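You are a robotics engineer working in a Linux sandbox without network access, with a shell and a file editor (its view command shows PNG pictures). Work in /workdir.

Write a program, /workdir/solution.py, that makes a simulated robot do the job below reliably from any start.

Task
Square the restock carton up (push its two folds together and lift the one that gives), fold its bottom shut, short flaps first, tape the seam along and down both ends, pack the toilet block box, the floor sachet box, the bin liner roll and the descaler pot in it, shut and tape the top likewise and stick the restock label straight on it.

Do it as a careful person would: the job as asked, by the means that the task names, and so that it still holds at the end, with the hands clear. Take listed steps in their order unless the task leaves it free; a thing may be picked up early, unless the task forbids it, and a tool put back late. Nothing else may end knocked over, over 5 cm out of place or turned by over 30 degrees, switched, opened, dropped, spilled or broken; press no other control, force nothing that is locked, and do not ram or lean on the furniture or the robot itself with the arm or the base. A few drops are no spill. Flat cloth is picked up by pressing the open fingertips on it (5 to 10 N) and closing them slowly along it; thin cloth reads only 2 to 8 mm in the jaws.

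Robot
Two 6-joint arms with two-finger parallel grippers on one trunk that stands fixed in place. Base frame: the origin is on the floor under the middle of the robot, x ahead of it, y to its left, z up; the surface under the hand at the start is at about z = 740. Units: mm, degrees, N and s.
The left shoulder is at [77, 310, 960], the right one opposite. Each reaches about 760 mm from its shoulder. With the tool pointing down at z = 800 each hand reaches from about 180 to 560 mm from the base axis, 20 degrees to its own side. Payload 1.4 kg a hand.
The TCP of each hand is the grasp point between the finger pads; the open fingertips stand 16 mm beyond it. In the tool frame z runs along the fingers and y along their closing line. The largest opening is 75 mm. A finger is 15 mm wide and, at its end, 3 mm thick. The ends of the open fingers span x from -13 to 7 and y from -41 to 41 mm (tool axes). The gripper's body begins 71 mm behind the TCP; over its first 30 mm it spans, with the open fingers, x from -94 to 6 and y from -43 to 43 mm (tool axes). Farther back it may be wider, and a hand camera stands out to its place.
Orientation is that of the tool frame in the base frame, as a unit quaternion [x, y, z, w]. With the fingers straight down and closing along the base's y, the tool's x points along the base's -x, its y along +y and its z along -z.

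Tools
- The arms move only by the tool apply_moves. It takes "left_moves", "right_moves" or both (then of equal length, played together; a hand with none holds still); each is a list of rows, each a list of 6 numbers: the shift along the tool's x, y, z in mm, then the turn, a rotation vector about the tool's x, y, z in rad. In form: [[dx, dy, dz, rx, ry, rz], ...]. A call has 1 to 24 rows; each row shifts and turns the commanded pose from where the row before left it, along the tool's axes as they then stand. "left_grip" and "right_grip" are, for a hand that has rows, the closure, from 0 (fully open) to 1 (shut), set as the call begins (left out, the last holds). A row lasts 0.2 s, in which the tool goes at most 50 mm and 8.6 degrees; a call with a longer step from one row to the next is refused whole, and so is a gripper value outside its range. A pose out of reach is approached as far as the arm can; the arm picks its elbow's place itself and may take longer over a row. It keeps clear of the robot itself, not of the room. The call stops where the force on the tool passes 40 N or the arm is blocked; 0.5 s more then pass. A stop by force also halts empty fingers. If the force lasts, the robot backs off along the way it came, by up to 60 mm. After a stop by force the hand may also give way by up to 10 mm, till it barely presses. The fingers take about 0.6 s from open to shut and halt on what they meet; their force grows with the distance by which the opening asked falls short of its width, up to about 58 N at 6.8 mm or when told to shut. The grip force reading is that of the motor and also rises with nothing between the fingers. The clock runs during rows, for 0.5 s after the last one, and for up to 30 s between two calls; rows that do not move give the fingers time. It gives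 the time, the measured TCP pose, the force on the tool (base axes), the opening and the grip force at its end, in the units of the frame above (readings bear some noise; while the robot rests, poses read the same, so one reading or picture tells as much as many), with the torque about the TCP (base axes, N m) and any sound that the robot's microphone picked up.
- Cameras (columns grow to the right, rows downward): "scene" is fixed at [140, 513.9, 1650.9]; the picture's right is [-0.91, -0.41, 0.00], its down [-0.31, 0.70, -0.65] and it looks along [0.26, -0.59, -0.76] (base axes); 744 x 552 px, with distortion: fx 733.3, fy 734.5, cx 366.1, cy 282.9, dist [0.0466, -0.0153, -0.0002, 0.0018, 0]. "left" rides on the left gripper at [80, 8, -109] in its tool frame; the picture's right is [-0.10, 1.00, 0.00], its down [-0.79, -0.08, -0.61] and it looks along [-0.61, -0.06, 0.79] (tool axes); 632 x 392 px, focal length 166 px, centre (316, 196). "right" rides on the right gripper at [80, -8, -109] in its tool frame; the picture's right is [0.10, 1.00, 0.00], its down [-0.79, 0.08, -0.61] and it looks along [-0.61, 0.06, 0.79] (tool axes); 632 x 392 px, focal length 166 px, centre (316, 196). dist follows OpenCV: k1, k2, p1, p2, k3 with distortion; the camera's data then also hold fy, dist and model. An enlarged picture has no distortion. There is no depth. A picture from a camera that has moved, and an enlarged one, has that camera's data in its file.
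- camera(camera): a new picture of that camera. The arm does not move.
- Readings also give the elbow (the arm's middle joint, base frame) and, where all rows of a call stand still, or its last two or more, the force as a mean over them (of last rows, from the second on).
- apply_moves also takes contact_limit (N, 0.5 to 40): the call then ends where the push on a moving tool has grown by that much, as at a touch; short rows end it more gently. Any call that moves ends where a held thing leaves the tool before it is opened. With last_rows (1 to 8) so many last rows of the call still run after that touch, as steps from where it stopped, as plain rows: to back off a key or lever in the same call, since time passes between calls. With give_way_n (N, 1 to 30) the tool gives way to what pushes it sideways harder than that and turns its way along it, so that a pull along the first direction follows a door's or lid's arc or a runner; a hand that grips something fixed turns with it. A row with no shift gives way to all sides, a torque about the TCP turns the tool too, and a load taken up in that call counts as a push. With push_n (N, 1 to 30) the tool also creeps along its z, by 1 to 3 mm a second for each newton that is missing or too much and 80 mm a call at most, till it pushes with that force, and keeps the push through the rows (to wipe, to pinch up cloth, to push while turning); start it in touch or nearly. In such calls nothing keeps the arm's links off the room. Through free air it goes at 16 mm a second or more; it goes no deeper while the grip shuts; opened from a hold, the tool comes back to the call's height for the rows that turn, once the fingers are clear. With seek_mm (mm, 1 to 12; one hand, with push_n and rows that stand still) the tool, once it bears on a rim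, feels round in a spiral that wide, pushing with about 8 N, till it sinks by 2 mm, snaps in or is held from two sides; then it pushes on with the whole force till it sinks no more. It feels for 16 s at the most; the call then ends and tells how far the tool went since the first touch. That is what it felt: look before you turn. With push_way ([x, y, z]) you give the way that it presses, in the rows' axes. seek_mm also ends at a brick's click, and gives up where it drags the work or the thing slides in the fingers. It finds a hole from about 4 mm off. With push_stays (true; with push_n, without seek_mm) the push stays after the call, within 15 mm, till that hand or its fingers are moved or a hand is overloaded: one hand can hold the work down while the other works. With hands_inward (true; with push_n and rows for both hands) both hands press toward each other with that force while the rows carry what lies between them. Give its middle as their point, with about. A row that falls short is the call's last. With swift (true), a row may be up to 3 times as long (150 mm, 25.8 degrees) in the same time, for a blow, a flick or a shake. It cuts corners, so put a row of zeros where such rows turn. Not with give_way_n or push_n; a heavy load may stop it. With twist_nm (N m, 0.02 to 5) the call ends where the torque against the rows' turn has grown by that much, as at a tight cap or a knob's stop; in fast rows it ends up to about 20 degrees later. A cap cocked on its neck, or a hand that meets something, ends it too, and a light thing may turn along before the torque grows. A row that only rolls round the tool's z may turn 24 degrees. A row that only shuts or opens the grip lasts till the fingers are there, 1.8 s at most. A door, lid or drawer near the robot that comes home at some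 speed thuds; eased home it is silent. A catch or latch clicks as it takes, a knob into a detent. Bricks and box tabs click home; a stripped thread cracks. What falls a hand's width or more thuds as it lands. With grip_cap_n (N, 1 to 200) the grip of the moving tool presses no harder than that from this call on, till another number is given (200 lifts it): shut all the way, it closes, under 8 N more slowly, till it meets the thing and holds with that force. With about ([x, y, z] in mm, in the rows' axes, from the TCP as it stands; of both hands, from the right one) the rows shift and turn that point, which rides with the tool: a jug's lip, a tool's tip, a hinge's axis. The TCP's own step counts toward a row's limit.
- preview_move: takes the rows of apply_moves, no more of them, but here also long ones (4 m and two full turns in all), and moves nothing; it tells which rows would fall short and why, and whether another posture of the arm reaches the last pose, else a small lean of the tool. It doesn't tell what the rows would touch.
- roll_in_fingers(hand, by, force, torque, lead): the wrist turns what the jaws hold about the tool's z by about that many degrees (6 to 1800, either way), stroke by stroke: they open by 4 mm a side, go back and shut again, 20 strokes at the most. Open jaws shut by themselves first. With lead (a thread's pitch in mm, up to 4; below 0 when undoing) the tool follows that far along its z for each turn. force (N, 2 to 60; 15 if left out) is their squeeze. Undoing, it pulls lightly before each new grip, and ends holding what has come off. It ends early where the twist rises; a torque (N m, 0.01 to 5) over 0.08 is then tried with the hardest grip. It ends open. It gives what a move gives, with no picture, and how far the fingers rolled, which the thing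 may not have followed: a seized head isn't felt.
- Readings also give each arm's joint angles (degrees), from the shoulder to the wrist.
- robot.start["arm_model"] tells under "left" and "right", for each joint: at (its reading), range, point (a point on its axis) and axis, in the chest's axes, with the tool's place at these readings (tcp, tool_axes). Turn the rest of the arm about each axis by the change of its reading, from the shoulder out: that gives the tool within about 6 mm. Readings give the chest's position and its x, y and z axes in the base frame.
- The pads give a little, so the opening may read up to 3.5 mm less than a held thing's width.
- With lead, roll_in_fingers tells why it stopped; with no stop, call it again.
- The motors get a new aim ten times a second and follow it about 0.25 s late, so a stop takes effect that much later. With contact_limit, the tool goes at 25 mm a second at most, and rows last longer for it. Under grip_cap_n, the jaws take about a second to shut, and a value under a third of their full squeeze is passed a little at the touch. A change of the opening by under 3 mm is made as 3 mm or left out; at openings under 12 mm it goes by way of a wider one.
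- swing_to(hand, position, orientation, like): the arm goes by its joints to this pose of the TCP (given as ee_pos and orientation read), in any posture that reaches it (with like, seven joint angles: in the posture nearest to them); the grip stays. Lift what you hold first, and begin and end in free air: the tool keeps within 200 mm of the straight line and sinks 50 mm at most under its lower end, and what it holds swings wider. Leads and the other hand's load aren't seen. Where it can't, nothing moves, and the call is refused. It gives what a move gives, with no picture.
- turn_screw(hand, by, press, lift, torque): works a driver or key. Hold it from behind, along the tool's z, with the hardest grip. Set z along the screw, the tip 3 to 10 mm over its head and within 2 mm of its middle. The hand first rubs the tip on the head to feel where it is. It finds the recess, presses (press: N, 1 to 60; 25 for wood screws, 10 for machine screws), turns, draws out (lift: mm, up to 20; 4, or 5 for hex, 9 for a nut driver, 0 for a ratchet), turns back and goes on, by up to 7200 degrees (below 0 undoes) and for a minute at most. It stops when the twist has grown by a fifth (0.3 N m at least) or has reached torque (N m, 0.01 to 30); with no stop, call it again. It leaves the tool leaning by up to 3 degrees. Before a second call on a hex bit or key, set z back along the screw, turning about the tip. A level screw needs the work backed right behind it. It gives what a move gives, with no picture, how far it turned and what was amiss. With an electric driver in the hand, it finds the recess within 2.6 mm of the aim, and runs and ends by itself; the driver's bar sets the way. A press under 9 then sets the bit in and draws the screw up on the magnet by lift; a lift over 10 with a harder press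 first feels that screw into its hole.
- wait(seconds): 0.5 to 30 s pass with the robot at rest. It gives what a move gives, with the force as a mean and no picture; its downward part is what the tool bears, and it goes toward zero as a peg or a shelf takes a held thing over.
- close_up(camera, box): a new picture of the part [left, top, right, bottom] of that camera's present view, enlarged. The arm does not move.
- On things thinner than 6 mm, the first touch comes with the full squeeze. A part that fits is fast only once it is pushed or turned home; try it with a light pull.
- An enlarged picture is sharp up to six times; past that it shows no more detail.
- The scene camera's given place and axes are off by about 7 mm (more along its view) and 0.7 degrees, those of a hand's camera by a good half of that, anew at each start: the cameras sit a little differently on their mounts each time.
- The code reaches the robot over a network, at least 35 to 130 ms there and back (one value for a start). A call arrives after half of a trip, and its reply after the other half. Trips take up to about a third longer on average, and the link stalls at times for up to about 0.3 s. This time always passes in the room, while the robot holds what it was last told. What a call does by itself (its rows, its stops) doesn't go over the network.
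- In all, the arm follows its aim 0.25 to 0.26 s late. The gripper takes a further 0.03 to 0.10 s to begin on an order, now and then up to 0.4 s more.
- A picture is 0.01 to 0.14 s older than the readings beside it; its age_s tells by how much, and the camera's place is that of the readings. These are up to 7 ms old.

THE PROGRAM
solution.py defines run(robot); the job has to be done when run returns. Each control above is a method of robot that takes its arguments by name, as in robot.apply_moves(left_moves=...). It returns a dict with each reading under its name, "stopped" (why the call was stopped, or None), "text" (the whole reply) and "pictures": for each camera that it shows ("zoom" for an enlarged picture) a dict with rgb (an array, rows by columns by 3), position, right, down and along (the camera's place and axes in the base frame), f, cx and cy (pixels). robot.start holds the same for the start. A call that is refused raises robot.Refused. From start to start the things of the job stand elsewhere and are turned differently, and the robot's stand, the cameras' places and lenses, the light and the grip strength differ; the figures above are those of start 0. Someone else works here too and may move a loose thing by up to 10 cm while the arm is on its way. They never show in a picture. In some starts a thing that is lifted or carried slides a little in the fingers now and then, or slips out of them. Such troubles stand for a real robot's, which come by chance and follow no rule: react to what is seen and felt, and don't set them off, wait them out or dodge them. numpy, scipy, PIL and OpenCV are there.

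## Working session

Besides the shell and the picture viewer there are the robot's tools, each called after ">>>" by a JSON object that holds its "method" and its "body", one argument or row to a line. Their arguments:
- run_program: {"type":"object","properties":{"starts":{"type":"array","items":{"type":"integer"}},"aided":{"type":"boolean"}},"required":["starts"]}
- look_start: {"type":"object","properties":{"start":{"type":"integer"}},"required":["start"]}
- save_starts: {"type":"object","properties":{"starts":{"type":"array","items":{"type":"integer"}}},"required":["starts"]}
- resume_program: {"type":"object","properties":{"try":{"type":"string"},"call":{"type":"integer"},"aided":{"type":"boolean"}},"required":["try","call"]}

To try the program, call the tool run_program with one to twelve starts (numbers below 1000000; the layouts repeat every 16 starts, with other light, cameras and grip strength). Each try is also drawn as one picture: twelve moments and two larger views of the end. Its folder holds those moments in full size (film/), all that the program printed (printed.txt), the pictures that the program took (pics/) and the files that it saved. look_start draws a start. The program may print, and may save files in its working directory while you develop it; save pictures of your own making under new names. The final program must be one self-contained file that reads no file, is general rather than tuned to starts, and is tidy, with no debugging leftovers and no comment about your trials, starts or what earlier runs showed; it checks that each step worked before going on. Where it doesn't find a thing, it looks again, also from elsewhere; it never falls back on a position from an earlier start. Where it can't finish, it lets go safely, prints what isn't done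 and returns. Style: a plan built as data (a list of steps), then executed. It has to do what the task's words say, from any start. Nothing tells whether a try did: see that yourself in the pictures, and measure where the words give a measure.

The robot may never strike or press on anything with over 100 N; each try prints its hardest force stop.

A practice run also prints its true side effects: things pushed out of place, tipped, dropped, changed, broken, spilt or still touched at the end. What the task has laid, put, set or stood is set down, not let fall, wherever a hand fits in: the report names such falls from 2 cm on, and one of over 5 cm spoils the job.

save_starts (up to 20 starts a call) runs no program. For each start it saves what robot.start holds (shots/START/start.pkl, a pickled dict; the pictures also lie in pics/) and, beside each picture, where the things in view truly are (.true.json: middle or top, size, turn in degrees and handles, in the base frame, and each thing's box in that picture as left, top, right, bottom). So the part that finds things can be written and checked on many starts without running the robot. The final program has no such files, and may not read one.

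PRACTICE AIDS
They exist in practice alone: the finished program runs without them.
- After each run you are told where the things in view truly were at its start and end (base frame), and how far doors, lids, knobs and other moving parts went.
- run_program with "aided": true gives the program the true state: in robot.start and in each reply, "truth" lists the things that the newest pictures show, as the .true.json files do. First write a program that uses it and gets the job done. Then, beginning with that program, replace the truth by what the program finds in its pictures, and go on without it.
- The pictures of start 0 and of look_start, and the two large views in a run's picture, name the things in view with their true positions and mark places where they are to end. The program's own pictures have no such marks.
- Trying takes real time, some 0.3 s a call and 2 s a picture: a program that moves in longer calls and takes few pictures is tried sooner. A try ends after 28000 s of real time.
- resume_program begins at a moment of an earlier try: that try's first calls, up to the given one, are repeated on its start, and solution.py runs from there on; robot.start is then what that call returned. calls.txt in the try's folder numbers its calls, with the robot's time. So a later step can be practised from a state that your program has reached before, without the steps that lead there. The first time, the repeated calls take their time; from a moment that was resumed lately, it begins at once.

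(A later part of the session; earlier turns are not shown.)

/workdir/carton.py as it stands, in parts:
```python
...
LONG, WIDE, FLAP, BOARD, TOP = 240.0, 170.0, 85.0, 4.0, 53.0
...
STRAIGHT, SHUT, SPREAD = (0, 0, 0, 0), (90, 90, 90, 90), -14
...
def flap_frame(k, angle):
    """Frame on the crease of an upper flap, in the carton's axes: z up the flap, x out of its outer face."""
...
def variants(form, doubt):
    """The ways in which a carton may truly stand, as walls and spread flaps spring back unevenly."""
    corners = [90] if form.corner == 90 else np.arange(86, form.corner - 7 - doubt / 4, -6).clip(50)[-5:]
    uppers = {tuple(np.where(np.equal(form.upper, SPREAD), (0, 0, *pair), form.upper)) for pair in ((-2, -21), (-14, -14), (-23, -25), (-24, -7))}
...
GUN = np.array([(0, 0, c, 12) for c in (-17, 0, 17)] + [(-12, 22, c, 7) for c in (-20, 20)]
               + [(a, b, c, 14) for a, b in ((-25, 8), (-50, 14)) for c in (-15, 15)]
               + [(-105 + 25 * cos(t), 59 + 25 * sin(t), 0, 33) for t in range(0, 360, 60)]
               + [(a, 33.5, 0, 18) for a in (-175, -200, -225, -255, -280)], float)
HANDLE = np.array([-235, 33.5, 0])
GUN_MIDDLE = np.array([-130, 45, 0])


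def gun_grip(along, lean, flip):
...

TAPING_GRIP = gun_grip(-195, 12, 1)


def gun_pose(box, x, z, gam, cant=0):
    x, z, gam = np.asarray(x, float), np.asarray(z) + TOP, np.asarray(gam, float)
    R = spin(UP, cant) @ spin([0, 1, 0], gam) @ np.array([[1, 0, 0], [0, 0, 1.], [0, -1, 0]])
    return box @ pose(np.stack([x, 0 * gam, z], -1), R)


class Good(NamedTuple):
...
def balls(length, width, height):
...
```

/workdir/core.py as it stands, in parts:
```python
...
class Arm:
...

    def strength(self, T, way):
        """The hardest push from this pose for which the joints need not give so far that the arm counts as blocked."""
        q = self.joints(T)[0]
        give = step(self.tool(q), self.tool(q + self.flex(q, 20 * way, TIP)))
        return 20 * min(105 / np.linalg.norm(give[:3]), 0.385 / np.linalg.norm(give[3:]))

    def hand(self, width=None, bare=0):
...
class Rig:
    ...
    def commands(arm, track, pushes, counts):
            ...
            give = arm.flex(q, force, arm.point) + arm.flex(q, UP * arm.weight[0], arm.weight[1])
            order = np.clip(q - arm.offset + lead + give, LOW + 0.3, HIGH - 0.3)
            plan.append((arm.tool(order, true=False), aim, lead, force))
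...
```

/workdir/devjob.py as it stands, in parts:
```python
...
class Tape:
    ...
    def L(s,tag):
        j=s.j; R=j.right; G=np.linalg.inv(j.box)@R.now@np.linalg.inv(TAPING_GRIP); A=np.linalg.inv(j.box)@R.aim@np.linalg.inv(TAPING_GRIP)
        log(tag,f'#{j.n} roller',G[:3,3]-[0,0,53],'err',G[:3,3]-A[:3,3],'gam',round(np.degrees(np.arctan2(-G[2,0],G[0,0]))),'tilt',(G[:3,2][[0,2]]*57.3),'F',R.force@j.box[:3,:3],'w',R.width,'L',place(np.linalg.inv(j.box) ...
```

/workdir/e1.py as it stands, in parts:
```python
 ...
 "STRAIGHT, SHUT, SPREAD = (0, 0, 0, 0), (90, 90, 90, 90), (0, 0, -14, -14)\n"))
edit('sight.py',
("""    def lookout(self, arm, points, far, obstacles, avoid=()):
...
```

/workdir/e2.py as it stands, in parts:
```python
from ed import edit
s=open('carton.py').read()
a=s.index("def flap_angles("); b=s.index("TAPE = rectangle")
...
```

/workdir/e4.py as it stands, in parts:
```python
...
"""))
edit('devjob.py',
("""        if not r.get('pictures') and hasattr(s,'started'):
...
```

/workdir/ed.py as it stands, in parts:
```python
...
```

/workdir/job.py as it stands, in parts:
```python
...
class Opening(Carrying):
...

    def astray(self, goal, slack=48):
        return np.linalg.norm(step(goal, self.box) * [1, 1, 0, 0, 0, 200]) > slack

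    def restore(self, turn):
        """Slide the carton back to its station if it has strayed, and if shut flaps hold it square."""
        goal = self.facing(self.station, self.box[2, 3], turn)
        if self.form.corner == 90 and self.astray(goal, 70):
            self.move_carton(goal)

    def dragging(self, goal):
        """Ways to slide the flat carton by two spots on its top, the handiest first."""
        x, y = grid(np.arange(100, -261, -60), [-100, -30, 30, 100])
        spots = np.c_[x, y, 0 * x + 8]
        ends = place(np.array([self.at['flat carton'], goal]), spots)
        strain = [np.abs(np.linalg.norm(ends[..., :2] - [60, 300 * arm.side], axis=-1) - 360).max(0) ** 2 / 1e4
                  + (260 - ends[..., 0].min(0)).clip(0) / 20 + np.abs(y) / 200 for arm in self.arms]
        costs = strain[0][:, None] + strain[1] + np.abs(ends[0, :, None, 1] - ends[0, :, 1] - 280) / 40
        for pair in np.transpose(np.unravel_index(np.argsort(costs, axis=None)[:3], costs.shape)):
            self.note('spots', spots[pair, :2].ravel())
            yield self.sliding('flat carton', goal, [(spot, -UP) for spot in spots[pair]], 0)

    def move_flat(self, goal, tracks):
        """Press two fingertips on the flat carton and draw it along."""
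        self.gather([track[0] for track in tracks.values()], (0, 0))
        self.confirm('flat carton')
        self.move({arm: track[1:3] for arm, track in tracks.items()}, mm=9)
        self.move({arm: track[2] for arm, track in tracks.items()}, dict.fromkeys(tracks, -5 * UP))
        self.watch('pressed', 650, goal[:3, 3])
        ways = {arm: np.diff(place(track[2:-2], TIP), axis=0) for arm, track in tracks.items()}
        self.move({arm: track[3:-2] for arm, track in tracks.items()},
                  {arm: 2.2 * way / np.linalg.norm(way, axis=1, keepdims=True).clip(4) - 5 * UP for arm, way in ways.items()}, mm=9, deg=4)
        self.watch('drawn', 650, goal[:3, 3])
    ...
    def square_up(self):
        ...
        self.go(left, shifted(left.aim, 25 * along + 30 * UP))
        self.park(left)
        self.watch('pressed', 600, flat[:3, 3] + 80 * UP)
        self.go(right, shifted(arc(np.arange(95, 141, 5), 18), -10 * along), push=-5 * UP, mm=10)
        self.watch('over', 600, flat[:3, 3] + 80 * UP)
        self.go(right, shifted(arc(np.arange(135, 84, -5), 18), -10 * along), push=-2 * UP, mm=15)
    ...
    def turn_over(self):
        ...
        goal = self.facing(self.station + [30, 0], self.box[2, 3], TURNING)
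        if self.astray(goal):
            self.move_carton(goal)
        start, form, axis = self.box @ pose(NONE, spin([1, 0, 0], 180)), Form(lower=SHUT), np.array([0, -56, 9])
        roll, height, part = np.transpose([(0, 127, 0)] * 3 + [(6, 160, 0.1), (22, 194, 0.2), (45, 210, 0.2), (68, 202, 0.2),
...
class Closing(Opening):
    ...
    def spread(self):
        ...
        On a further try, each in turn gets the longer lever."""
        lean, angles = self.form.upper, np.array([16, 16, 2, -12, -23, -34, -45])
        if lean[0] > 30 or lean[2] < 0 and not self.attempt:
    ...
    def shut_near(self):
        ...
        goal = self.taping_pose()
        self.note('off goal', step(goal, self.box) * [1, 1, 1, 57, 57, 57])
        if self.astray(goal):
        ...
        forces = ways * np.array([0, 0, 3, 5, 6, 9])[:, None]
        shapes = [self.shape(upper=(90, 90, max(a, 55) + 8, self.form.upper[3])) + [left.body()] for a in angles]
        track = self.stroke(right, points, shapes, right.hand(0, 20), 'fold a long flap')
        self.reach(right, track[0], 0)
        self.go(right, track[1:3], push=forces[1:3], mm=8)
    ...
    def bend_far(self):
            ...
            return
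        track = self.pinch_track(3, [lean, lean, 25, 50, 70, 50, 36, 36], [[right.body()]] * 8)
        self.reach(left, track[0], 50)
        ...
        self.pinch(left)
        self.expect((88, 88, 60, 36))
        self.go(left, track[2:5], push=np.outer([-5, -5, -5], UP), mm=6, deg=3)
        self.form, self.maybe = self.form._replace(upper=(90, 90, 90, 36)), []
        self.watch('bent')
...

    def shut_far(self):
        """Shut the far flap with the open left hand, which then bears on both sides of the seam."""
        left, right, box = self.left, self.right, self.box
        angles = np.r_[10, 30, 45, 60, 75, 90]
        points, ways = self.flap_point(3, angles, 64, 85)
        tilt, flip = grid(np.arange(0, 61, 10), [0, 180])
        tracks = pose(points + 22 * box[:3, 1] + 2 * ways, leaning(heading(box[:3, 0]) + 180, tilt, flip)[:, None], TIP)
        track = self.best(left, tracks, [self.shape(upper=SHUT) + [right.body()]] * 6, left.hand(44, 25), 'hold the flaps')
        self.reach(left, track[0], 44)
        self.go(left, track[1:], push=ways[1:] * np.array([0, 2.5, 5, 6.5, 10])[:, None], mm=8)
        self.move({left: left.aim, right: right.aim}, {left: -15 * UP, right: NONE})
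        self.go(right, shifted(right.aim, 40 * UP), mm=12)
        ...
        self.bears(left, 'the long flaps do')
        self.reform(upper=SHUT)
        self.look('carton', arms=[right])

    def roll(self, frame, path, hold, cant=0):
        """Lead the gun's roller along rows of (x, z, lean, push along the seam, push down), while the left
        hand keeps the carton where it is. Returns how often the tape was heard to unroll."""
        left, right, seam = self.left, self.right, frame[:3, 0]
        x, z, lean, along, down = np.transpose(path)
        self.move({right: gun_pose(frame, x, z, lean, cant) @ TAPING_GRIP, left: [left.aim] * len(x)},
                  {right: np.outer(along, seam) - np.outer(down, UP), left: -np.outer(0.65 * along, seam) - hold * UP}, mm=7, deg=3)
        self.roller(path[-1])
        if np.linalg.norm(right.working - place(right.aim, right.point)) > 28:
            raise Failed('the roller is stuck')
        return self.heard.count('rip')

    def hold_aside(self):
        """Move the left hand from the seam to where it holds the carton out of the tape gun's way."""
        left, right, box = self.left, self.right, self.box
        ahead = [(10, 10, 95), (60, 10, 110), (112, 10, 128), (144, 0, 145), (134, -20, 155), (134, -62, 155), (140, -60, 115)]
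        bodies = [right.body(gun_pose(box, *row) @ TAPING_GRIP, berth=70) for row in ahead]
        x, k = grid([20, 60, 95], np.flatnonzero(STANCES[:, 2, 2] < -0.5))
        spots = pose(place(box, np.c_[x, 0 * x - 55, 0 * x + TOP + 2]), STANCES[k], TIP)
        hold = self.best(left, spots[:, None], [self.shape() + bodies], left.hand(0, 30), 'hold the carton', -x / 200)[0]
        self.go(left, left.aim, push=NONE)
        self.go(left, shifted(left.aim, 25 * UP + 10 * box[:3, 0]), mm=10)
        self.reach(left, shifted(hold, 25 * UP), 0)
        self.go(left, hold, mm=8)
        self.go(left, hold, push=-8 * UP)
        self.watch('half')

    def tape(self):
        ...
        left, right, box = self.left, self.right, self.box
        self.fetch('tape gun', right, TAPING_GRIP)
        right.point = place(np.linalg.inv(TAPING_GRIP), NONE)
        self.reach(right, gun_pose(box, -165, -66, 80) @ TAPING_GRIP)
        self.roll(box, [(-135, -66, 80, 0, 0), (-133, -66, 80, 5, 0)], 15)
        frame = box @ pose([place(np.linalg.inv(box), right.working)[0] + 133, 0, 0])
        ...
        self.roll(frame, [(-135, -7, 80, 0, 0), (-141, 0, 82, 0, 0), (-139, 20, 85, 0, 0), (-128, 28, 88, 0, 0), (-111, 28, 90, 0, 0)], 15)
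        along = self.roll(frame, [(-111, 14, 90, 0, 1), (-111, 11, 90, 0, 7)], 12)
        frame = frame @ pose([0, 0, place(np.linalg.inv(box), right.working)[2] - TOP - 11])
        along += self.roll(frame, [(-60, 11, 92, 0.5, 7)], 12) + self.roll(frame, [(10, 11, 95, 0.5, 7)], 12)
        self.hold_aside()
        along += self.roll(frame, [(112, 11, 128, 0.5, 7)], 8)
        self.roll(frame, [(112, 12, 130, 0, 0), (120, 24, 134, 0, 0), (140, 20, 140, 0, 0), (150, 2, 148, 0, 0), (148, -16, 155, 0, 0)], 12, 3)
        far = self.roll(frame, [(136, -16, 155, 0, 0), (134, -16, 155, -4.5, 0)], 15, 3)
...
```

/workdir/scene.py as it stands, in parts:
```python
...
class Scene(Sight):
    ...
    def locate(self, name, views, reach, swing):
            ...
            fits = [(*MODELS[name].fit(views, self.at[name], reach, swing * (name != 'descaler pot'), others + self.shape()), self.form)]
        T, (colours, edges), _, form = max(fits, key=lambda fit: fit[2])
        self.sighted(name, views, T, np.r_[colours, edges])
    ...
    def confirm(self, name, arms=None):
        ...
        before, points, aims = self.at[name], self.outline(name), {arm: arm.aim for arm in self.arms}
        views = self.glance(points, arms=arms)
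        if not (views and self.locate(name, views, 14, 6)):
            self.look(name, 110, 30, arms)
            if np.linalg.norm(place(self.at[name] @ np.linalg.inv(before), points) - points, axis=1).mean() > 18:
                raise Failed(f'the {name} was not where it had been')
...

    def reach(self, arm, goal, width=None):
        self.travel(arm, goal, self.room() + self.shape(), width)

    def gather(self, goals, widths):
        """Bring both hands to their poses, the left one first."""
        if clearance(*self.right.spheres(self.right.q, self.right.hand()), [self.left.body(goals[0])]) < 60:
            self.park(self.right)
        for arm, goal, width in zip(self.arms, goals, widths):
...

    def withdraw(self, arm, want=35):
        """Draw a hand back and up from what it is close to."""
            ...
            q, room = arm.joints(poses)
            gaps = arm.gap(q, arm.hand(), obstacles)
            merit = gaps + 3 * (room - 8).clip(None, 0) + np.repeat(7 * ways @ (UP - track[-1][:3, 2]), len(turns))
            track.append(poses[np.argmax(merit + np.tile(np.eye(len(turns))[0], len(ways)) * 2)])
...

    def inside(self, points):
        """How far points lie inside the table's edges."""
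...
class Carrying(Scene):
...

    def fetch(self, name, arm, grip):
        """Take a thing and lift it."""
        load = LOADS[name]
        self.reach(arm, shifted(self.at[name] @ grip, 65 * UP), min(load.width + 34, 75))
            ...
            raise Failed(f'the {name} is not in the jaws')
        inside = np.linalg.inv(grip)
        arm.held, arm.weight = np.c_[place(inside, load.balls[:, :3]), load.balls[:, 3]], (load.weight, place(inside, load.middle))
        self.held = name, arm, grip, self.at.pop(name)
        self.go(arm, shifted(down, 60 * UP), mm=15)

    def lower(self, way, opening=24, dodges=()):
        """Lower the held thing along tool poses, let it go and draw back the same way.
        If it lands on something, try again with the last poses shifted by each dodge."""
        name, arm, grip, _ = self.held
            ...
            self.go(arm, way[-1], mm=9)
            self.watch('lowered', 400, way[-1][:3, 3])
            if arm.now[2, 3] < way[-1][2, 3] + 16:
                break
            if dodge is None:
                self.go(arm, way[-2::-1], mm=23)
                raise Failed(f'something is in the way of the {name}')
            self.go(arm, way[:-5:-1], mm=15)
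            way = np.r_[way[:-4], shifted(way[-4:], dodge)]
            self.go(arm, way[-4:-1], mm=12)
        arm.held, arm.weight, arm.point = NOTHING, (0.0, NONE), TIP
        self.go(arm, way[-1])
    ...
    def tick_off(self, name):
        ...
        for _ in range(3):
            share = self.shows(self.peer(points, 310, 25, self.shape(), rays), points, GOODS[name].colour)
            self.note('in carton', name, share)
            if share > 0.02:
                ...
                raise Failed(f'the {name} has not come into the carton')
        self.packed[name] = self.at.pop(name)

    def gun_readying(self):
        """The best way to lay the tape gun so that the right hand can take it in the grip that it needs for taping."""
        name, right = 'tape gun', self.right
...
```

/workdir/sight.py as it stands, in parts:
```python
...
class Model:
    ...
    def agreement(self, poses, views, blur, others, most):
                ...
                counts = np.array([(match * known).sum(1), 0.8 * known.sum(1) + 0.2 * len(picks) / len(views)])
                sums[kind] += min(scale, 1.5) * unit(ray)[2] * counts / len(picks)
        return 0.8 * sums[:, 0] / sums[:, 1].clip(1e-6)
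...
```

View /workdir/v/a.png

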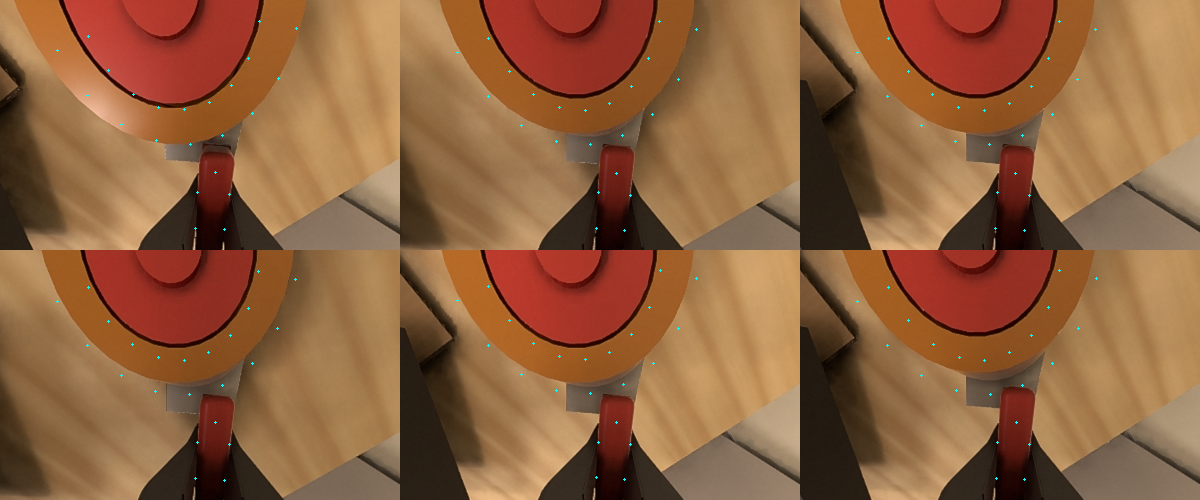

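```bash
cd /workdir; python3 - <<'EOF'
from ed import edit
edit('sight.py',("sums[kind] += min(scale, 1.5) * unit(ray)[2] * counts / len(picks)","sums[kind] += min(scale, 1.5) * max(unit(ray)[2], 0.2) * counts / len(picks)"))
EOF
cat > s2.py <<'EOF'
from devjob import *
out=pickle.load(open('runs/073_start37/gun.pkl','rb'))
def fit(v,T,ROLL,C):
    v.open=np.ones_like(v.open); best=np.zeros(3)
    for mm,counts in ((2.5,(7,0,12)),(1,(3,2,3)),(0.3,(4,4,4))):
        trials=best+mm*np.transpose(grid(*[np.arange(-n,n+1) for n in counts]))
        slips=pose(TAPING_GRIP[:3,3]+trials*[1,1,0],spin([0,1,0],trials[:,2]*0.64),TAPING_GRIP[:3,3])
        sh=ROLL.agreement(T@np.linalg.inv(TAPING_GRIP)@slips@pose(C),[v],0.55*mm,(),200)
        k=sh.sum(0).argmax(); best=trials[k]
    return np.r_[best*[1,1,.64],sh[:,k]*100]
for r1,r2,z in ((54,37,26),(54.5,38,25),(55,37.5,25)):
  ROLL=Model([circle(0,0,r1,24),circle(0,0,r2,z)],[('red',circle(0,0,30,26)),('orange',circle(0,0,46,24))])
  print(r1,r2,z); t=time.time()
  for tag,v,T,g in [out[k] for k in (0,1,2,3,4,6,7,11,12,13,15)]: print('  ',tag,fit(v,T,ROLL,np.array([-105,59.,0])),end=';')
  print(time.time()-t)
EOF
python3 s2.py
```

```text
54 37 26
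   lifted [ 3.2  1.3 -4.1 61.8 40.4];   ready [ 5.2  2.  -8.7 62.7 38.3];   top [ 2.7  1.7 -2.7 65.5 36.4];   home [ 2.5  1.9 -2.7 58.2 32.9];   loose [ 5.3  1.7  1.1 64.2 46.3];   ready [ 3.7  2.6  2.7 65.5 49.6];   top [ 4.   2.9  2.7 65.5 50.6];   ready [ 4.   2.9  3.5 65.5 48.4];   top [ 6.2  3.2  1.1 64.2 43.9];   home [12.2  2.9 -0.7 61.2 41.1];   tight [11.2  2.3  1.1 61.2 43.4];1.4810168743133545
54.5 38 25
   lifted [ 2.8  2.  -2.7 61.8 32. ];   ready [ 4.9  2.6 -6.9 62.7 46.8];   top [ 3.4  2.  -2.7 65.5 36. ];   home [ 3.4  2.  -2.7 58.2 32.4];   loose [ 5.5  2.3  2.7 64.2 54.3];   ready [ 5.2  2.3  1.1 64.2 46.9];   top [ 5.5  2.6  1.1 64.2 45. ];   ready [ 5.9  2.3  1.1 62.7 41.1];   top [ 6.2  2.6  1.1 64.2 41.8];   home [11.2  2.9  1.1 61.2 45.7];   tight [11.2  2.   1.1 61.2 43.8];0.24304556846618652
55 37.5 25
   lifted [ 2.8  2.  -2.7 61.8 37.2];   ready [ 4.9  2.3 -6.9 62.7 37.4];   top [ 2.2  2.9 -1.1 65.5 36.1];   home [ 2.8  1.3 -1.1 61.8 30.1];   loose [ 6.5  2.9  2.7 64.2 46.6];   ready [ 4.   3.2  4.1 65.5 47.8];   top [ 6.5  2.9  0.9 62.7 43.6];   ready [ 6.9  2.3  0.4 62.7 40.7];   top [ 7.2  2.9  1.1 62.7 42.6];   home [12.5  3.2  0.5 61.2 43. ];   tight [11.5  2.6  2.7 61.2 47.7];0.2939939498901367
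```

```bash
cd /workdir; cat > s2.py <<'EOF'
from devjob import *
out=pickle.load(open('runs/073_start37/gun.pkl','rb'))
def fit(v,T,C,r):
    best=np.zeros(3); logs=np.log(v.rgb[...,0]+np.float32(6)); ring=C+r*level(np.arange(95,266,4))
    for mm,counts in ((1.5,(12,2,20)),(0.6,(4,4,4)),(0.2,(5,5,5))):
        trials=best+mm*np.transpose(grid(*[np.arange(-n,n+1) for n in counts]))
        slips=pose(TAPING_GRIP[:3,3]+trials*[1,1,0],spin([0,1,0],trials[:,2]*0.64),TAPING_GRIP[:3,3])
        dark=cv2.GaussianBlur(cv2.morphologyEx(logs,cv2.MORPH_BLACKHAT,np.ones((9,9))).clip(0,1),(0,0),0.6+1.2*mm)
        sh=sample(dark,v.pixels(ring,T@np.linalg.inv(TAPING_GRIP)@slips)).mean(1)
        k=sh.argmax(); best=trials[k]
    return np.r_[best*[1,1,.64],sh[k]*100]
for C,r in (((-105,59,26),37),((-105,59,24),38)):
  print(C,r); t=time.time()
  for tag,v,T,g in out: print('  ',tag,fit(v,T,np.array(C),r),end=';')
  print(time.time()-t)
EOF
python3 s2.py
```

```text
(-105, 59, 26) 37
   lifted [ 4.2  2.4 -4.2 87.9];   ready [ 3.4  2.6 -3.3 80. ];   top [ 3.6  2.8 -2.8 84.7];   home [ 3.6  2.8 -3.1 87.2];   loose [ 5.1  2.4  4.5 89.8];   tight [ 5.3  2.2  4.2 89.5];   ready [ 4.   2.4  4.5 82.5];   top [ 4.1  2.8  4.7 85.9];   home [ 4.9  2.6  4.6 89.7];   loose [ 5.1  2.   4.8 89.4];   tight [ 4.7  2.4  5.  89.4];   ready [ 4.1  2.6  5.5 82.8];   top [ 4.7  3.   5.2 85.6];   home [10.1  3.4  4.6 86.8];   loose [ 9.9  2.1  4.7 86.3];   tight [ 9.8  2.4  5.2 86.4];0.2641918659210205
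(-105, 59, 24) 38
   lifted [ 4.9  3.  -3.8 88. ];   ready [ 4.3  3.2 -3.2 80.1];   top [ 5.1  3.2 -3.5 84.8];   home [ 5.3  3.  -4.  88.3];   loose [ 6.2  3.   5.1 90. ];   tight [ 6.4  2.8  4.7 90. ];   ready [ 5.1  3.   5.1 82.6];   top [ 5.4  3.2  4.9 86.3];   home [ 6.2  3.2  4.9 90.1];   loose [ 6.2  2.6  5.5 89.6];   tight [ 6.   3.   5.4 89.7];   ready [ 5.4  3.2  6.  82.9];   top [ 6.   3.6  5.7 85.7];   home [11.4  4.   5.1 86.9];   loose [11.1  2.6  5.3 86.5];   tight [11.1  3.   5.7 86.6];0.2814192771911621
```

```bash
cd /workdir; grep -E "off goal|hold the carton" runs/071_start43/log.txt | cut -c1-110 | grep -v -E "PRINT|TROUB"; grep -h -E "hold the carton left" runs/07[01]_start*/log.txt | awk '{printf "%s ",$6}'; echo; grep -h -E "off goal" runs/07[01]_start*/log.txt | sed 's/off goal//' | awk '{gsub(/[\[\]]/,""); printf "(%d %d %d) ",$1,$2,$6}'; echo; grep -h -A1 "^near shut" runs/071_start47/log.txt | grep -o "fT[-0-9]*" | paste -sd' '; cat ghost.py | head -60; cat g6.py; cat gall.sh
```

```text
   off goal [ 1.  -9.   0.   0.   0.   0.3]
   hold the carton left score 1.11 room 51.0 z [ 0.2 -0.7 -0.7]
   off goal [ -1.9 -16.2   0.    0.    0.    1.7]
   hold the carton left score 1.11 room 48.0 z [ 0.2 -0.7 -0.7]
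   off goal [  6.1 -56.1   0.    0.    0.   -5. ]
   off goal [-15.6 -56.3   0.    0.    0.    4.6]
   hold the carton left score -0.21 room 37.0 z [ 0.1 -0.9 -0.5]
   off goal [-12.6 -26.3   0.    0.    0.   -8. ]
   hold the carton left score -0.2 room 37.0 z [ 0.1 -0.9 -0.5]
   off goal [-13.3 -26.6   0.    0.    0.   -7.9]
   hold the carton left score -0.06 room 37.0 z [ 0.1 -0.9 -0.5]
   off goal [-13.3 -26.5   0.    0.    0.   -7.7]
   hold the carton left score 0.03 room 37.0 z [ 0.1 -0.9 -0.5]
1.11 1.46 1.11 1.11 1.42 1.11 1.41 1.12 1.11 1.04 1.34 0.77 1.15 0.77 1.13 1.11 1.5 1.11 1.15 1.11 1.51 1.11 1.11 -0.21 -0.2 -0.06 0.03 1.11 
(-2 -4 0) (4 -3 0) (0 -9 1) (2 -16 2) (2 -7 0) (-6 -6 0) (5 -5 0) (2 -8 0) (6 -8 1) (0 -5 0) (7 1 -1) (2 0 0) (-2 -5 0) (0 -7 0) (-1 1 -1) (0 -13 1) (-1 -8 0) (-3 -11 0) (1 -12 1) (0 -11 1) (-2 -21 4) (-5 -11 0) (8 -10 0) (1 -9 0) (-1 -16 1) (6 -56 -5) (-15 -56 4) (-12 -26 -8) (-13 -26 -7) (-13 -26 -7) (-4 -5 0) (-2 -11 2) (-3 -13 2) (-3 -12 2) (-4 -13 1) (-4 -13 1) 
fT-20 fT48 fT51 fT52 fT53
"""kinematic ghost of the Job, for planning studies"""
import os,traceback,sys,numpy as np,builtins,pickle
sys.path.insert(0,'/workdir')
from job import *
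np.set_printoptions(precision=1,suppress=True,linewidth=200)
class Ghost(Job):
    def __init__(s,L=None):
        s.take=lambda r:r; s.rest=lambda a:None
        Job.__init__(s,type('R',(),{'start':{}})); del s.rest
        s.scores=[]; s.heard='snap rip'; s.loud=False
        for a in s.arms:
            a.read=a.joints(pose([300,400*a.side,1000],leaning(0,15,0)))[0]; a.width=40; s.rest(a)
            a.eye=pose([80,8*a.side,-109],axes([-.605,-.06*a.side,.794],[-.098*a.side,.995,0])); a.focal=166
        if L is not None: s.at=pickle.load(open('/workdir/sv/at.pkl','rb'))[L]
    def note(s,*a):
        keys=[x if isinstance(x,str) else None for x in a]
        if 'score' in keys: s.scores.append((a[0],a[1][0],round(float(a[keys.index('score')+1]),2)))
        if s.loud: print('  ',*a)
    def watch(s,*a,**k): pass
    roller=sighted=watch
    def glance(s,*a,**k): return [0]
    def shows(s,v,p,c): return 0 if c=='white' else 1
    def settle(s,*a): pass
    realign=settle
    def locate(s,*a,**k): return True
    def move(s,tracks,push=None,width=None,**k):
        for a,t in tracks.items():
            t=np.reshape(t,(-1,4,4)); q,room=a.joints(t)
            if room.min()<3:
                s.scores.append(('LOW',a.name[0],round(float(room.min()),1)))
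                if room.min()<1 and os.environ.get('V'): print('   low',a.name,q[room.argmin()],[f.lineno for f in traceback.extract_stack() if f.filename.endswith(('job.py','scene.py'))])
            a.aim=t[-1]; a.read=q[-1]-a.offset
            if width and a in width: a.width=width[a] or {25:47,200:20}.get(k.get('grip_cap_n'),3 if len(t)==1 else 0)
Model.agreement=lambda s,p,*a: np.ones((2,len(p)))
Model.fit=lambda s,v,T,*a: (T,np.ones(2),2)
import scene as _sc
from ghost import *
import time
LOUD=('make','square','lay the tape','pack','turn the','peel','lay the label','press','lay the carton','put')
def short(L,only=None):
    g=Ghost(L); o=[]; t0=time.time()
    for k,(name,f,args,_) in enumerate(PLAN):
        if not k: continue
        g.scores=[]; e=''
        try: f(g,*args)
        except Failed as x: e=' FAILED '+str(x)+str([f.lineno for f in traceback.extract_tb(x.__traceback__)])
        loud=name.startswith(LOUD)
        s=[x for x in g.scores if x[0]!='LOW' and (loud or x[2]<.4)]; lo=[x[2] for x in g.scores if x[0]=='LOW']
        if s or e or lo: o.append(f'[{k}] '+' '.join(f'{x[0][:4]}:{x[1]}{x[2]}' for x in s)+(f' LOW{min(lo)}' if lo else '')+e)
        if e or k==only: break
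    print(L,g.station,*o,f'{time.time()-t0:.0f}s',flush=True)
if __name__=='__main__':
    for L in map(int,sys.argv[2:]): short(L,int(sys.argv[1]))
#!/bin/bash
export OMP_NUM_THREADS=1; (python3 g6.py ${1:-99} 0 1 2 3 4 5 6 7 > v/g1.txt 2>&1 & python3 g6.py ${1:-99} 8 9 10 11 12 13 14 15 > v/g2.txt 2>&1; wait); cat v/g1.txt v/g2.txt | sed -E 's/carr:/c/g; s/pack:/p/g; s/\[(9|24)\] hold:l0.[2-9][0-9]? //g; s/\[12\] shov:b0.[4-9][0-9]? turn:l1.[0-9]+ turn:r1.[0-9]+ //'; date
```

```bash
cd /workdir; cat > s3.py <<'EOF'
from devjob import *
import re,glob
A={'l':Arm('left'),'r':Arm('right')}
def off(a,q,P):
    s=step(a.tool(q),a.tool(q+a.flex(q,P,TIP))); return np.linalg.norm(s[:3]),np.degrees(np.linalg.norm(s[3:]))
print(off(A['l'],np.array([50,23,121,-15,97,5.]),np.array([0,0,-15.])),off(A['l'],np.array([50,23,121,-15,97,5.]),np.array([0,0,-10.])))
for d in sorted(glob.glob('runs/071_start*'))[:6]:
    big=[]
    for l in open(d+'/all.txt'):
        for m in re.finditer(r'\| (\w) \[.*?\] e\[.*?\] P\[(.*?)\] F.*?q\[(.*?)\]',l):
            P=np.array(m[2].split(),float)
            if np.linalg.norm(P)>9: big.append((*np.round(off(A[m[1]],np.array(m[3].split(),float),P)),l.split()[0],m[1],m[2]))
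    print(d[-2:],[tuple(map(str,b)) for b in sorted(big,reverse=True)[:4]])
EOF
python3 s3.py | sed "s/'//g"
```

```text
(np.float64(119.14460620775698), np.float64(21.51973948108214)) (np.float64(80.3279347140959), np.float64(14.346519200197639))
36 [(99.0, 20.0, 86, r, -0. 19.  0.), (99.0, 19.0, 77, r, -0. 19.  0.), (98.0, 20.0, 76, r, -0. 19.  0.), (98.0, 19.0, 87, r, -0. 19.  0.)]
37 [(103.0, 20.0, 272, l,  -2.   2. -15.), (103.0, 20.0, 271, l,  -2.   2. -15.), (103.0, 20.0, 270, l,  -2.   2. -15.), (98.0, 16.0, 130, l, -11. -19.  -8.)]
38 [(109.0, 20.0, 522, l,  -2.   2. -15.), (108.0, 19.0, 521, l,  -2.   2. -15.), (108.0, 19.0, 520, l,  -2.   2. -15.), (104.0, 21.0, 234, l,  -2.   2. -15.)]
39 [(100.0, 21.0, 79, r, -0. 23.  0.), (100.0, 21.0, 78, r, -0. 23.  0.), (96.0, 19.0, 269, l,  -2.   2. -15.), (96.0, 19.0, 268, l,  -2.   2. -15.)]
40 [(111.0, 20.0, 599, l,  -2.   2. -15.), (111.0, 20.0, 598, l,  -2.   2. -15.), (111.0, 20.0, 597, l,  -2.   2. -15.), (110.0, 20.0, 601, l,  -2.   2. -15.)]
42 [(104.0, 20.0, 252, l,  -2.   2. -15.), (104.0, 20.0, 251, l,  -2.   2. -15.), (104.0, 20.0, 250, l,  -2.   2. -15.), (104.0, 20.0, 249, l,  -2.   2. -15.)]
```

```bash
cd /workdir; python3 - <<'EOF'
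from ed import edit
edit('core.py',
('''    def strength(self, T, way):
        """The hardest push from this pose for which the joints need not give so far that the arm counts as blocked."""
        q = self.joints(T)[0]
        give = step(self.tool(q), self.tool(q + self.flex(q, 20 * way, TIP)))
        return 20 * min(105 / np.linalg.norm(give[:3]), 0.385 / np.linalg.norm(give[3:]))
''','''    def strain(self, q, give):
        """A give of the joints, as a share of the most that is safe from the arm counting as blocked."""
        off = step(self.tool(q), self.tool(q + give))
        return max(np.linalg.norm(off[:3]) / 105, np.linalg.norm(off[3:]) / 0.385)

    def strength(self, T, way):
        """The hardest push from this pose."""
        q = self.joints(T)[0]
        return 20 / self.strain(q, self.flex(q, 20 * way, TIP))
'''),
('''            order = np.clip(q - arm.offset + lead + give, LOW + 0.3, HIGH - 0.3)''',
 '''            order = np.clip(q - arm.offset + lead + give / max(arm.strain(q, give), 1), LOW + 0.3, HIGH - 0.3)'''))
edit('carton.py',
('''    corners = [90] if form.corner == 90 else np.arange(86, form.corner - 7 - doubt / 4, -6).clip(50)[-5:]''',
 '''    corners = [90] if form.corner == 90 else [88, 82, 76] + [68, 60] * (form.corner < 70 or doubt > 100)'''),
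('''GUN_MIDDLE = np.array([-130, 45, 0])
''','''GUN_MIDDLE = np.array([-130, 45, 0])
GUN_RING = np.array([-105, 59, 26]) + 37 * level(np.arange(95, 266, 4))      # the part of it that the holding hand sees
'''),
('''TAPING_GRIP = gun_grip(-195, 12, 1)

''','''TAPING_GRIP = gun_grip(-195, 12, 1)


def slipped(slips):
    """The taping grip after the gun has slid ahead and aside (mm) and pivoted (degrees) between the pads."""
    pivot = TAPING_GRIP[:3, 3]
    return np.linalg.inv(pose(pivot + slips * [1, 1, 0], spin([0, 1, 0], slips[..., 2]), pivot)) @ TAPING_GRIP

'''))
edit('scene.py',
('''        T, (colours, edges), _, form = max(fits, key=lambda fit: fit[2])''',
 '''        T, (colours, edges), _, form = max(fits, key=lambda fit: fit[2] - max(82 - fit[3].corner, 0) / 300)'''),
('''        views = self.glance(points, arms=arms)
        if not (views and self.locate(name, views, 14, 6)):
            self.look(name, 110, 30, arms)
''','''        views, form = self.glance(points, arms=arms), self.form
        if views and self.locate(name, views, 14, 6):
            if name == 'carton':        # seen from so near, it shows too few edges to place it anew
                self.box, self.form = before, form
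        else:
            self.look(name, *((35, 12) if name == 'carton' else (110, 30, arms)))
'''),
('''    def reach(self, arm, goal, width=None):
        self.travel(arm, goal, self.room() + self.shape(), width)
''','''    def reach(self, arm, goal, width=None):
        """Go to a pose; first draw clear if the jaws have no room to open."""
        obstacles = self.room() + self.shape()
        if width and width > arm.width + 5 and arm.gap(arm.q, arm.hand(width), obstacles) < 12:
            self.withdraw(arm, 18, width)
        self.travel(arm, goal, obstacles, width)
'''),
('''    def withdraw(self, arm, want=35):''','''    def withdraw(self, arm, want=35, width=None):'''),
('''            gaps = arm.gap(q, arm.hand(), obstacles)
''','''            gaps = arm.gap(q, np.r_[arm.hand(), arm.hand(width)], obstacles)
'''),
('''    def inside(self, points):''','''    def astray(self, goal, slack=48):
        return np.linalg.norm(step(goal, self.box) * [1, 1, 0, 0, 0, 200]) > slack

    def restore(self, turn):
        """If the open carton has strayed from its station, draw it back by one of its long flaps."""
        goal = self.facing(self.station, self.box[2, 3], turn)
        if not self.astray(goal, 65):
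            return
        boxes = np.array([between(self.box, goal, t) for t in (0, 0, 1 / 3, 2 / 3, 1, 1)])
        k, along, skew, flip = grid([2, 3], [-80, -40, 0, 40, 80], np.arange(-60, 61, 15), [1, -1])
        flaps = np.array([flap_frame(k, angle) for k, angle in enumerate(self.form.upper)])
        tracks = boxes @ (flaps[k] @ pose(np.c_[0 * k, along, 0 * k + 60], spin([1, 0, 0], skew) @ axes(-UP, np.outer(flip, [0, 1, 0]))))[:, None]
        tracks[:, [0, -1]] = tracks[:, [0, -1]] @ pose(-60 * UP)
        room = [[*TRUNK, *self.room(), *self.shape(T)[:7], *self.shape(T)[8:10]] for T in boxes]
        scores = {arm: arm.rate(tracks, room, arm.hand(60)).clip(None, 1) for arm in self.arms}
        liking = -np.abs(along) / 300 - np.abs(skew) / 300
        arm = max(self.arms, key=lambda arm: (scores[arm] + liking).max())
        track = self.best(arm, tracks, room, arm.hand(60), 'draw the carton back', liking)
        self.park(self.other(arm))
        self.reach(arm, track[0], 60)
        self.go(arm, track[1], mm=11)
        self.pinch(arm)
        self.maybe = [(goal, self.form)]
        self.go(arm, track[2:5], mm=9, deg=3)
        self.box, self.maybe = goal, []
        self.watch('drawn')
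        self.go(arm, arm.aim, width=50)
        self.go(arm, track[5], mm=14)
        self.look('carton', 40, 15)

    def inside(self, points):'''),
('''    def fetch(self, name, arm, grip):
        """Take a thing and lift it."""
''','''    def hold(self, name, arm, grip, origin):
        """Take note of what a hand holds, and how."""
        load, inside = LOADS[name], np.linalg.inv(grip)
        arm.held, arm.weight = np.c_[place(inside, load.balls[:, :3]), load.balls[:, 3]], (load.weight, place(inside, load.middle))
        self.held = name, arm, grip, origin

    def grasp(self, name, arm, grip):
'''),
('''        inside = np.linalg.inv(grip)
        arm.held, arm.weight = np.c_[place(inside, load.balls[:, :3]), load.balls[:, 3]], (load.weight, place(inside, load.middle))
        self.held = name, arm, grip, self.at.pop(name)
        self.go(arm, shifted(down, 60 * UP), mm=15)
''','''        self.hold(name, arm, grip, self.at.pop(name))

    def fetch(self, name, arm, grip):
        self.grasp(name, arm, grip)
        self.go(arm, shifted(arm.aim, 60 * UP), mm=15)
'''),
('''        If it lands on something, try again with the last poses shifted by each dodge."""''',
 '''        If it lands too high, try again with the last poses shifted by each dodge; with
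        no dodges, ease the grip, so that a thing which has tilted in the jaws can right itself."""'''),
('''            self.watch('lowered', 400, way[-1][:3, 3])
            if arm.now[2, 3] < way[-1][2, 3] + 16:
                break
            if dodge is None:
                self.go(arm, way[-2::-1], mm=23)
''','''            self.watch('lowered', 400, way[-1][:3, 3])
            if not dodges and arm.now[2, 3] > way[-1][2, 3] + 12:
                self.go(arm, [way[-1]] * 6, width=0, grip_cap_n=7)
                self.watch('eased', 400, way[-1][:3, 3])
            if arm.now[2, 3] < way[-1][2, 3] + (16 if dodges else 26):
                break
            if dodge is None:
                self.go(arm, way[-1], width=0, grip_cap_n=LOADS[name].squeeze)
                self.go(arm, way[-2::-1], mm=23)
'''),
('''            share = self.shows(self.peer(points, 310, 25, self.shape(), rays), points, GOODS[name].colour)
''','''            views = self.peer(points, 310, 120, self.shape(), rays)
            share = self.shows(views, points, GOODS[name].colour)
'''),
('''        self.packed[name] = self.at.pop(name)
''','''        self.packed[name] = self.at.pop(name)
        if not (views and self.locate('carton', views, 20, 8)):
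            self.look('carton')
'''))
edit('job.py',
('''    def astray(self, goal, slack=48):
        return np.linalg.norm(step(goal, self.box) * [1, 1, 0, 0, 0, 200]) > slack

    def restore(self, turn):
        """Slide the carton back to its station if it has strayed, and if shut flaps hold it square."""
        goal = self.facing(self.station, self.box[2, 3], turn)
        if self.form.corner == 90 and self.astray(goal, 70):
            self.move_carton(goal)

''',''),
("np.array([16, 16, 2, -12, -23, -34, -45])","np.array([21, 21, 2, -12, -23, -34, -45])"),
('''        if self.astray(goal):
            self.let_go()
''','''        if self.astray(goal) or self.aside()[1] < 0.25:
            self.let_go()
'''),
('''+ [left.body()] for a in angles]
''','''+ [left.body()] for a in angles]
        shapes[-1].append(left.body(self.shutting([])[-1], 44))
'''),
('''[lean, lean, 25, 50, 70, 50, 36, 36]''','''[lean, lean, 25, 50, 70, 50, 30, 30]'''),
("self.expect((88, 88, 60, 36))","self.expect((88, 88, 55, 28))"),
("upper=(90, 90, 90, 36)), []","upper=(90, 90, 90, 28)), []"),
('''    def shut_far(self):
        """Shut the far flap with the open left hand, which then bears on both sides of the seam."""
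        left, right, box = self.left, self.right, self.box
        angles = np.r_[10, 30, 45, 60, 75, 90]
        points, ways = self.flap_point(3, angles, 64, 85)
        tilt, flip = grid(np.arange(0, 61, 10), [0, 180])
        tracks = pose(points + 22 * box[:3, 1] + 2 * ways, leaning(heading(box[:3, 0]) + 180, tilt, flip)[:, None], TIP)
        track = self.best(left, tracks, [self.shape(upper=SHUT) + [right.body()]] * 6, left.hand(44, 25), 'hold the flaps')
        self.reach(left, track[0], 44)
        self.go(left, track[1:], push=ways[1:] * np.array([0, 2.5, 5, 6.5, 10])[:, None], mm=8)
''','''    def shutting(self, others):
        """The track in which the open left hand comes down astride the far flap and shuts it with the outer finger."""
        points, ways = self.flap_point(3, np.r_[8, 8, 30, 45, 60, 75, 90], np.r_[105, [64] * 6], 85)
        points += np.outer([33, 33, 22, 22, 22, 22, 22], self.box[:3, 1]) + 2 * ways
        tilt, flip = grid(np.arange(0, 61, 10), [0, 180])
        tracks = pose(points, leaning(heading(self.box[:3, 0]) + 180, tilt, flip)[:, None], TIP)
        return self.best(self.left, tracks, [self.shape(upper=SHUT) + others] * 7, self.left.hand(44, 25), 'hold the flaps')

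    def shut_far(self):
        """Shut the far flap with the left hand, which then bears on both sides of the seam."""
        left, right = self.arms
        track, ways = self.shutting([right.body()]), self.flap_point(3, np.arange(30, 91, 15), 64, 85)[1]
        self.reach(left, track[0], 66)
        self.go(left, track[1], mm=12)
        self.go(left, track[2:], push=ways * np.array([0, 2.5, 5, 6.5, 10])[:, None], width=44, mm=8)
'''),
('''        self.reform(upper=SHUT)
        self.look('carton', arms=[right])
''','''        self.reform(upper=SHUT)
        self.expect((90, 90, 90, 28), (90, 90, 90, -20))
        self.look('carton', arms=[right])
        if self.form.upper != SHUT:
            raise Failed('the far flap still stands up')

    def gun_seat(self):
        """How the tape gun sits between the pads, going by the dark ring on its roll."""
        view, seat = self.snap(self.right, (66, 0, 566, 310)), np.zeros(3)
        ring = cv2.morphologyEx(np.log(view.rgb[..., 0] + np.float32(6)), cv2.MORPH_BLACKHAT, np.ones((11, 11))).clip(0, 1)
        for mm, counts in ((1.5, (16, 3, 26)), (0.6, (4, 4, 4)), (0.2, (5, 5, 5))):
            seats = seat + np.transpose(grid(*[np.arange(-n, n + 1) * mm for n in counts])) * [1, 1, 0.64]
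            where = view.pixels(GUN_RING, self.right.now @ np.linalg.inv(slipped(seats)))
            fits = sample(cv2.GaussianBlur(ring, (0, 0), 0.7 + 1.5 * mm), where).mean(1)
            seat = seats[fits.argmax()]
        self.note('seat', seat, fits.max())
        if fits.max() < 0.3:
            raise Failed('the tape gun does not sit right in the jaws')
        return seat

    def follow_gun(self, first):
        """Allow for how far the tape gun has slipped since it sat as at first."""
        name, arm, grip, origin = self.held
        slip = (self.gun_seat() - first) * [1, 0, 1]
        self.hold(name, arm, slipped(slip * (np.abs(slip) > [3, 0, 1.5])), origin)
        arm.point = place(np.linalg.inv(self.held[2]), NONE)
        if not np.allclose(grip, self.held[2]):
            self.go(arm, arm.aim @ np.linalg.inv(grip) @ self.held[2], mm=7, deg=3)
'''),
('''gun_pose(frame, x, z, lean, cant) @ TAPING_GRIP, left''','''gun_pose(frame, x, z, lean, cant) @ self.held[2], left'''),
('''    def hold_aside(self):
        """Move the left hand from the seam to where it holds the carton out of the tape gun's way."""
        left, right, box = self.left, self.right, self.box
        ahead = [(10, 10, 95), (60, 10, 110), (112, 10, 128), (144, 0, 145), (134, -20, 155), (134, -62, 155), (140, -60, 115)]
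        bodies = [right.body(gun_pose(box, *row) @ TAPING_GRIP, berth=70) for row in ahead]
        x, k = grid([20, 60, 95], np.flatnonzero(STANCES[:, 2, 2] < -0.5))
        spots = pose(place(box, np.c_[x, 0 * x - 55, 0 * x + TOP + 2]), STANCES[k], TIP)
        hold = self.best(left, spots[:, None], [self.shape() + bodies], left.hand(0, 30), 'hold the carton', -x / 200)[0]
''','''    def aside(self, grip=TAPING_GRIP):
        """The best pose for the left hand to hold the carton out of the tape gun's way, and its score."""
        left, right, box = self.left, self.right, self.box
        ahead = [(10, 10, 95), (60, 10, 110), (112, 10, 128), (144, 0, 145), (134, -20, 155), (134, -62, 155), (140, -60, 115)]
        guns = np.array([gun_pose(box, *row) for row in ahead])
        obstacles = [right.body(T @ grip, 22, 70) for T in guns] + [(place(T, GUN[:, :3]), GUN[:, 3] + 10) for T in guns]
        x, k = grid([20, 60, 95], np.flatnonzero(STANCES[:, 2, 2] < -0.5))
        spots = pose(place(box, np.c_[x, 0 * x - 55, 0 * x + TOP + 2]), STANCES[k], TIP)
        scores = left.rate(spots[:, None], [[*TRUNK, *self.room(), *self.shape(upper=SHUT), *obstacles]], left.hand(0, 30))
        best = np.argmax(np.where(scores > 0, scores - x / 200, scores - 1))
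        self.note('aside', 'left', 'score', scores[best])
        return spots[best], scores[best]

    def hold_aside(self):
        """Move the left hand from the seam to where the tape gun can pass it."""
        left, box, (hold, score) = self.left, self.box, self.aside(self.held[2])
        if score < -0.8:
            raise Failed('the left hand has no room to hold the carton')
'''),
('''        self.fetch('tape gun', right, TAPING_GRIP)
        right.point = place(np.linalg.inv(TAPING_GRIP), NONE)
        self.reach(right, gun_pose(box, -165, -66, 80) @ TAPING_GRIP)
''','''        self.grasp('tape gun', right, TAPING_GRIP)
        seat = self.gun_seat()
        self.go(right, shifted(right.aim, 60 * UP), mm=15)
        self.reach(right, gun_pose(box, -165, -66, 80) @ TAPING_GRIP)
        self.follow_gun(seat)
'''),
('''        along = self.roll(frame, [(-111, 14, 90, 0, 1), (-111, 11, 90, 0, 7)], 12)
''','''        self.follow_gun(seat)
        along = self.roll(frame, [(-111, 14, 90, 0, 1), (-111, 11, 90, 0, 7)], 12)
'''),
('''        self.hold_aside()
''','''        self.hold_aside()
        self.follow_gun(seat)
'''),
('''        self.park(left)
        self.set_down()
''','''        self.park(left)
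        self.follow_gun(seat)
        self.set_down()
'''))
edit('devjob.py',("R.now@np.linalg.inv(TAPING_GRIP); A=np.linalg.inv(j.box)@R.aim@np.linalg.inv(TAPING_GRIP)","R.now@np.linalg.inv(j.held[2]); A=np.linalg.inv(j.box)@R.aim@np.linalg.inv(j.held[2])"))
edit('ghost.py',("    def locate(s,*a,**k): return True\n","    def locate(s,*a,**k): return True\n    n=0\n    def gun_seat(s):\n        s.n+=1; return np.array([0,0,float(os.environ.get('PIV',0))*(s.n%5!=1)])\n"))
EOF
export OMP_NUM_THREADS=1; (PIV=12 python3 g6.py 11 0 5 9 13 & PIV=24 python3 g6.py 11 0 5 9 13; wait) 2>&1 | sed -E 's/\[[1-4]\][^[]*//g' | cut -c1-250
```

```text
0 [ 440. -130.] [9] hold:l0.31 [11] asid:l-0.28 LOW-12.0 11s
0 [ 440. -130.] [9] hold:l0.31 12s
5 [ 440. -130.] [9] hold:l0.31 [11] asid:l-0.28 LOW-12.0 20s
5 [ 440. -130.] [9] hold:l0.31 19s
9 [ 470. -130.] [7]  LOW2.0 [9] hold:l0.31 [11]  LOW-12.0 FAILED the roller is stuck[9, 602, 564] 10s
9 [ 470. -130.] [7]  LOW2.0 [9] hold:l0.31 [11] asid:l0.33 LOW-0.4 12s
13 [ 440. -130.] [9] hold:l0.31 [11] asid:l-0.28 LOW-12.0 11s
13 [ 440. -130.] [9] hold:l0.31 12s
```

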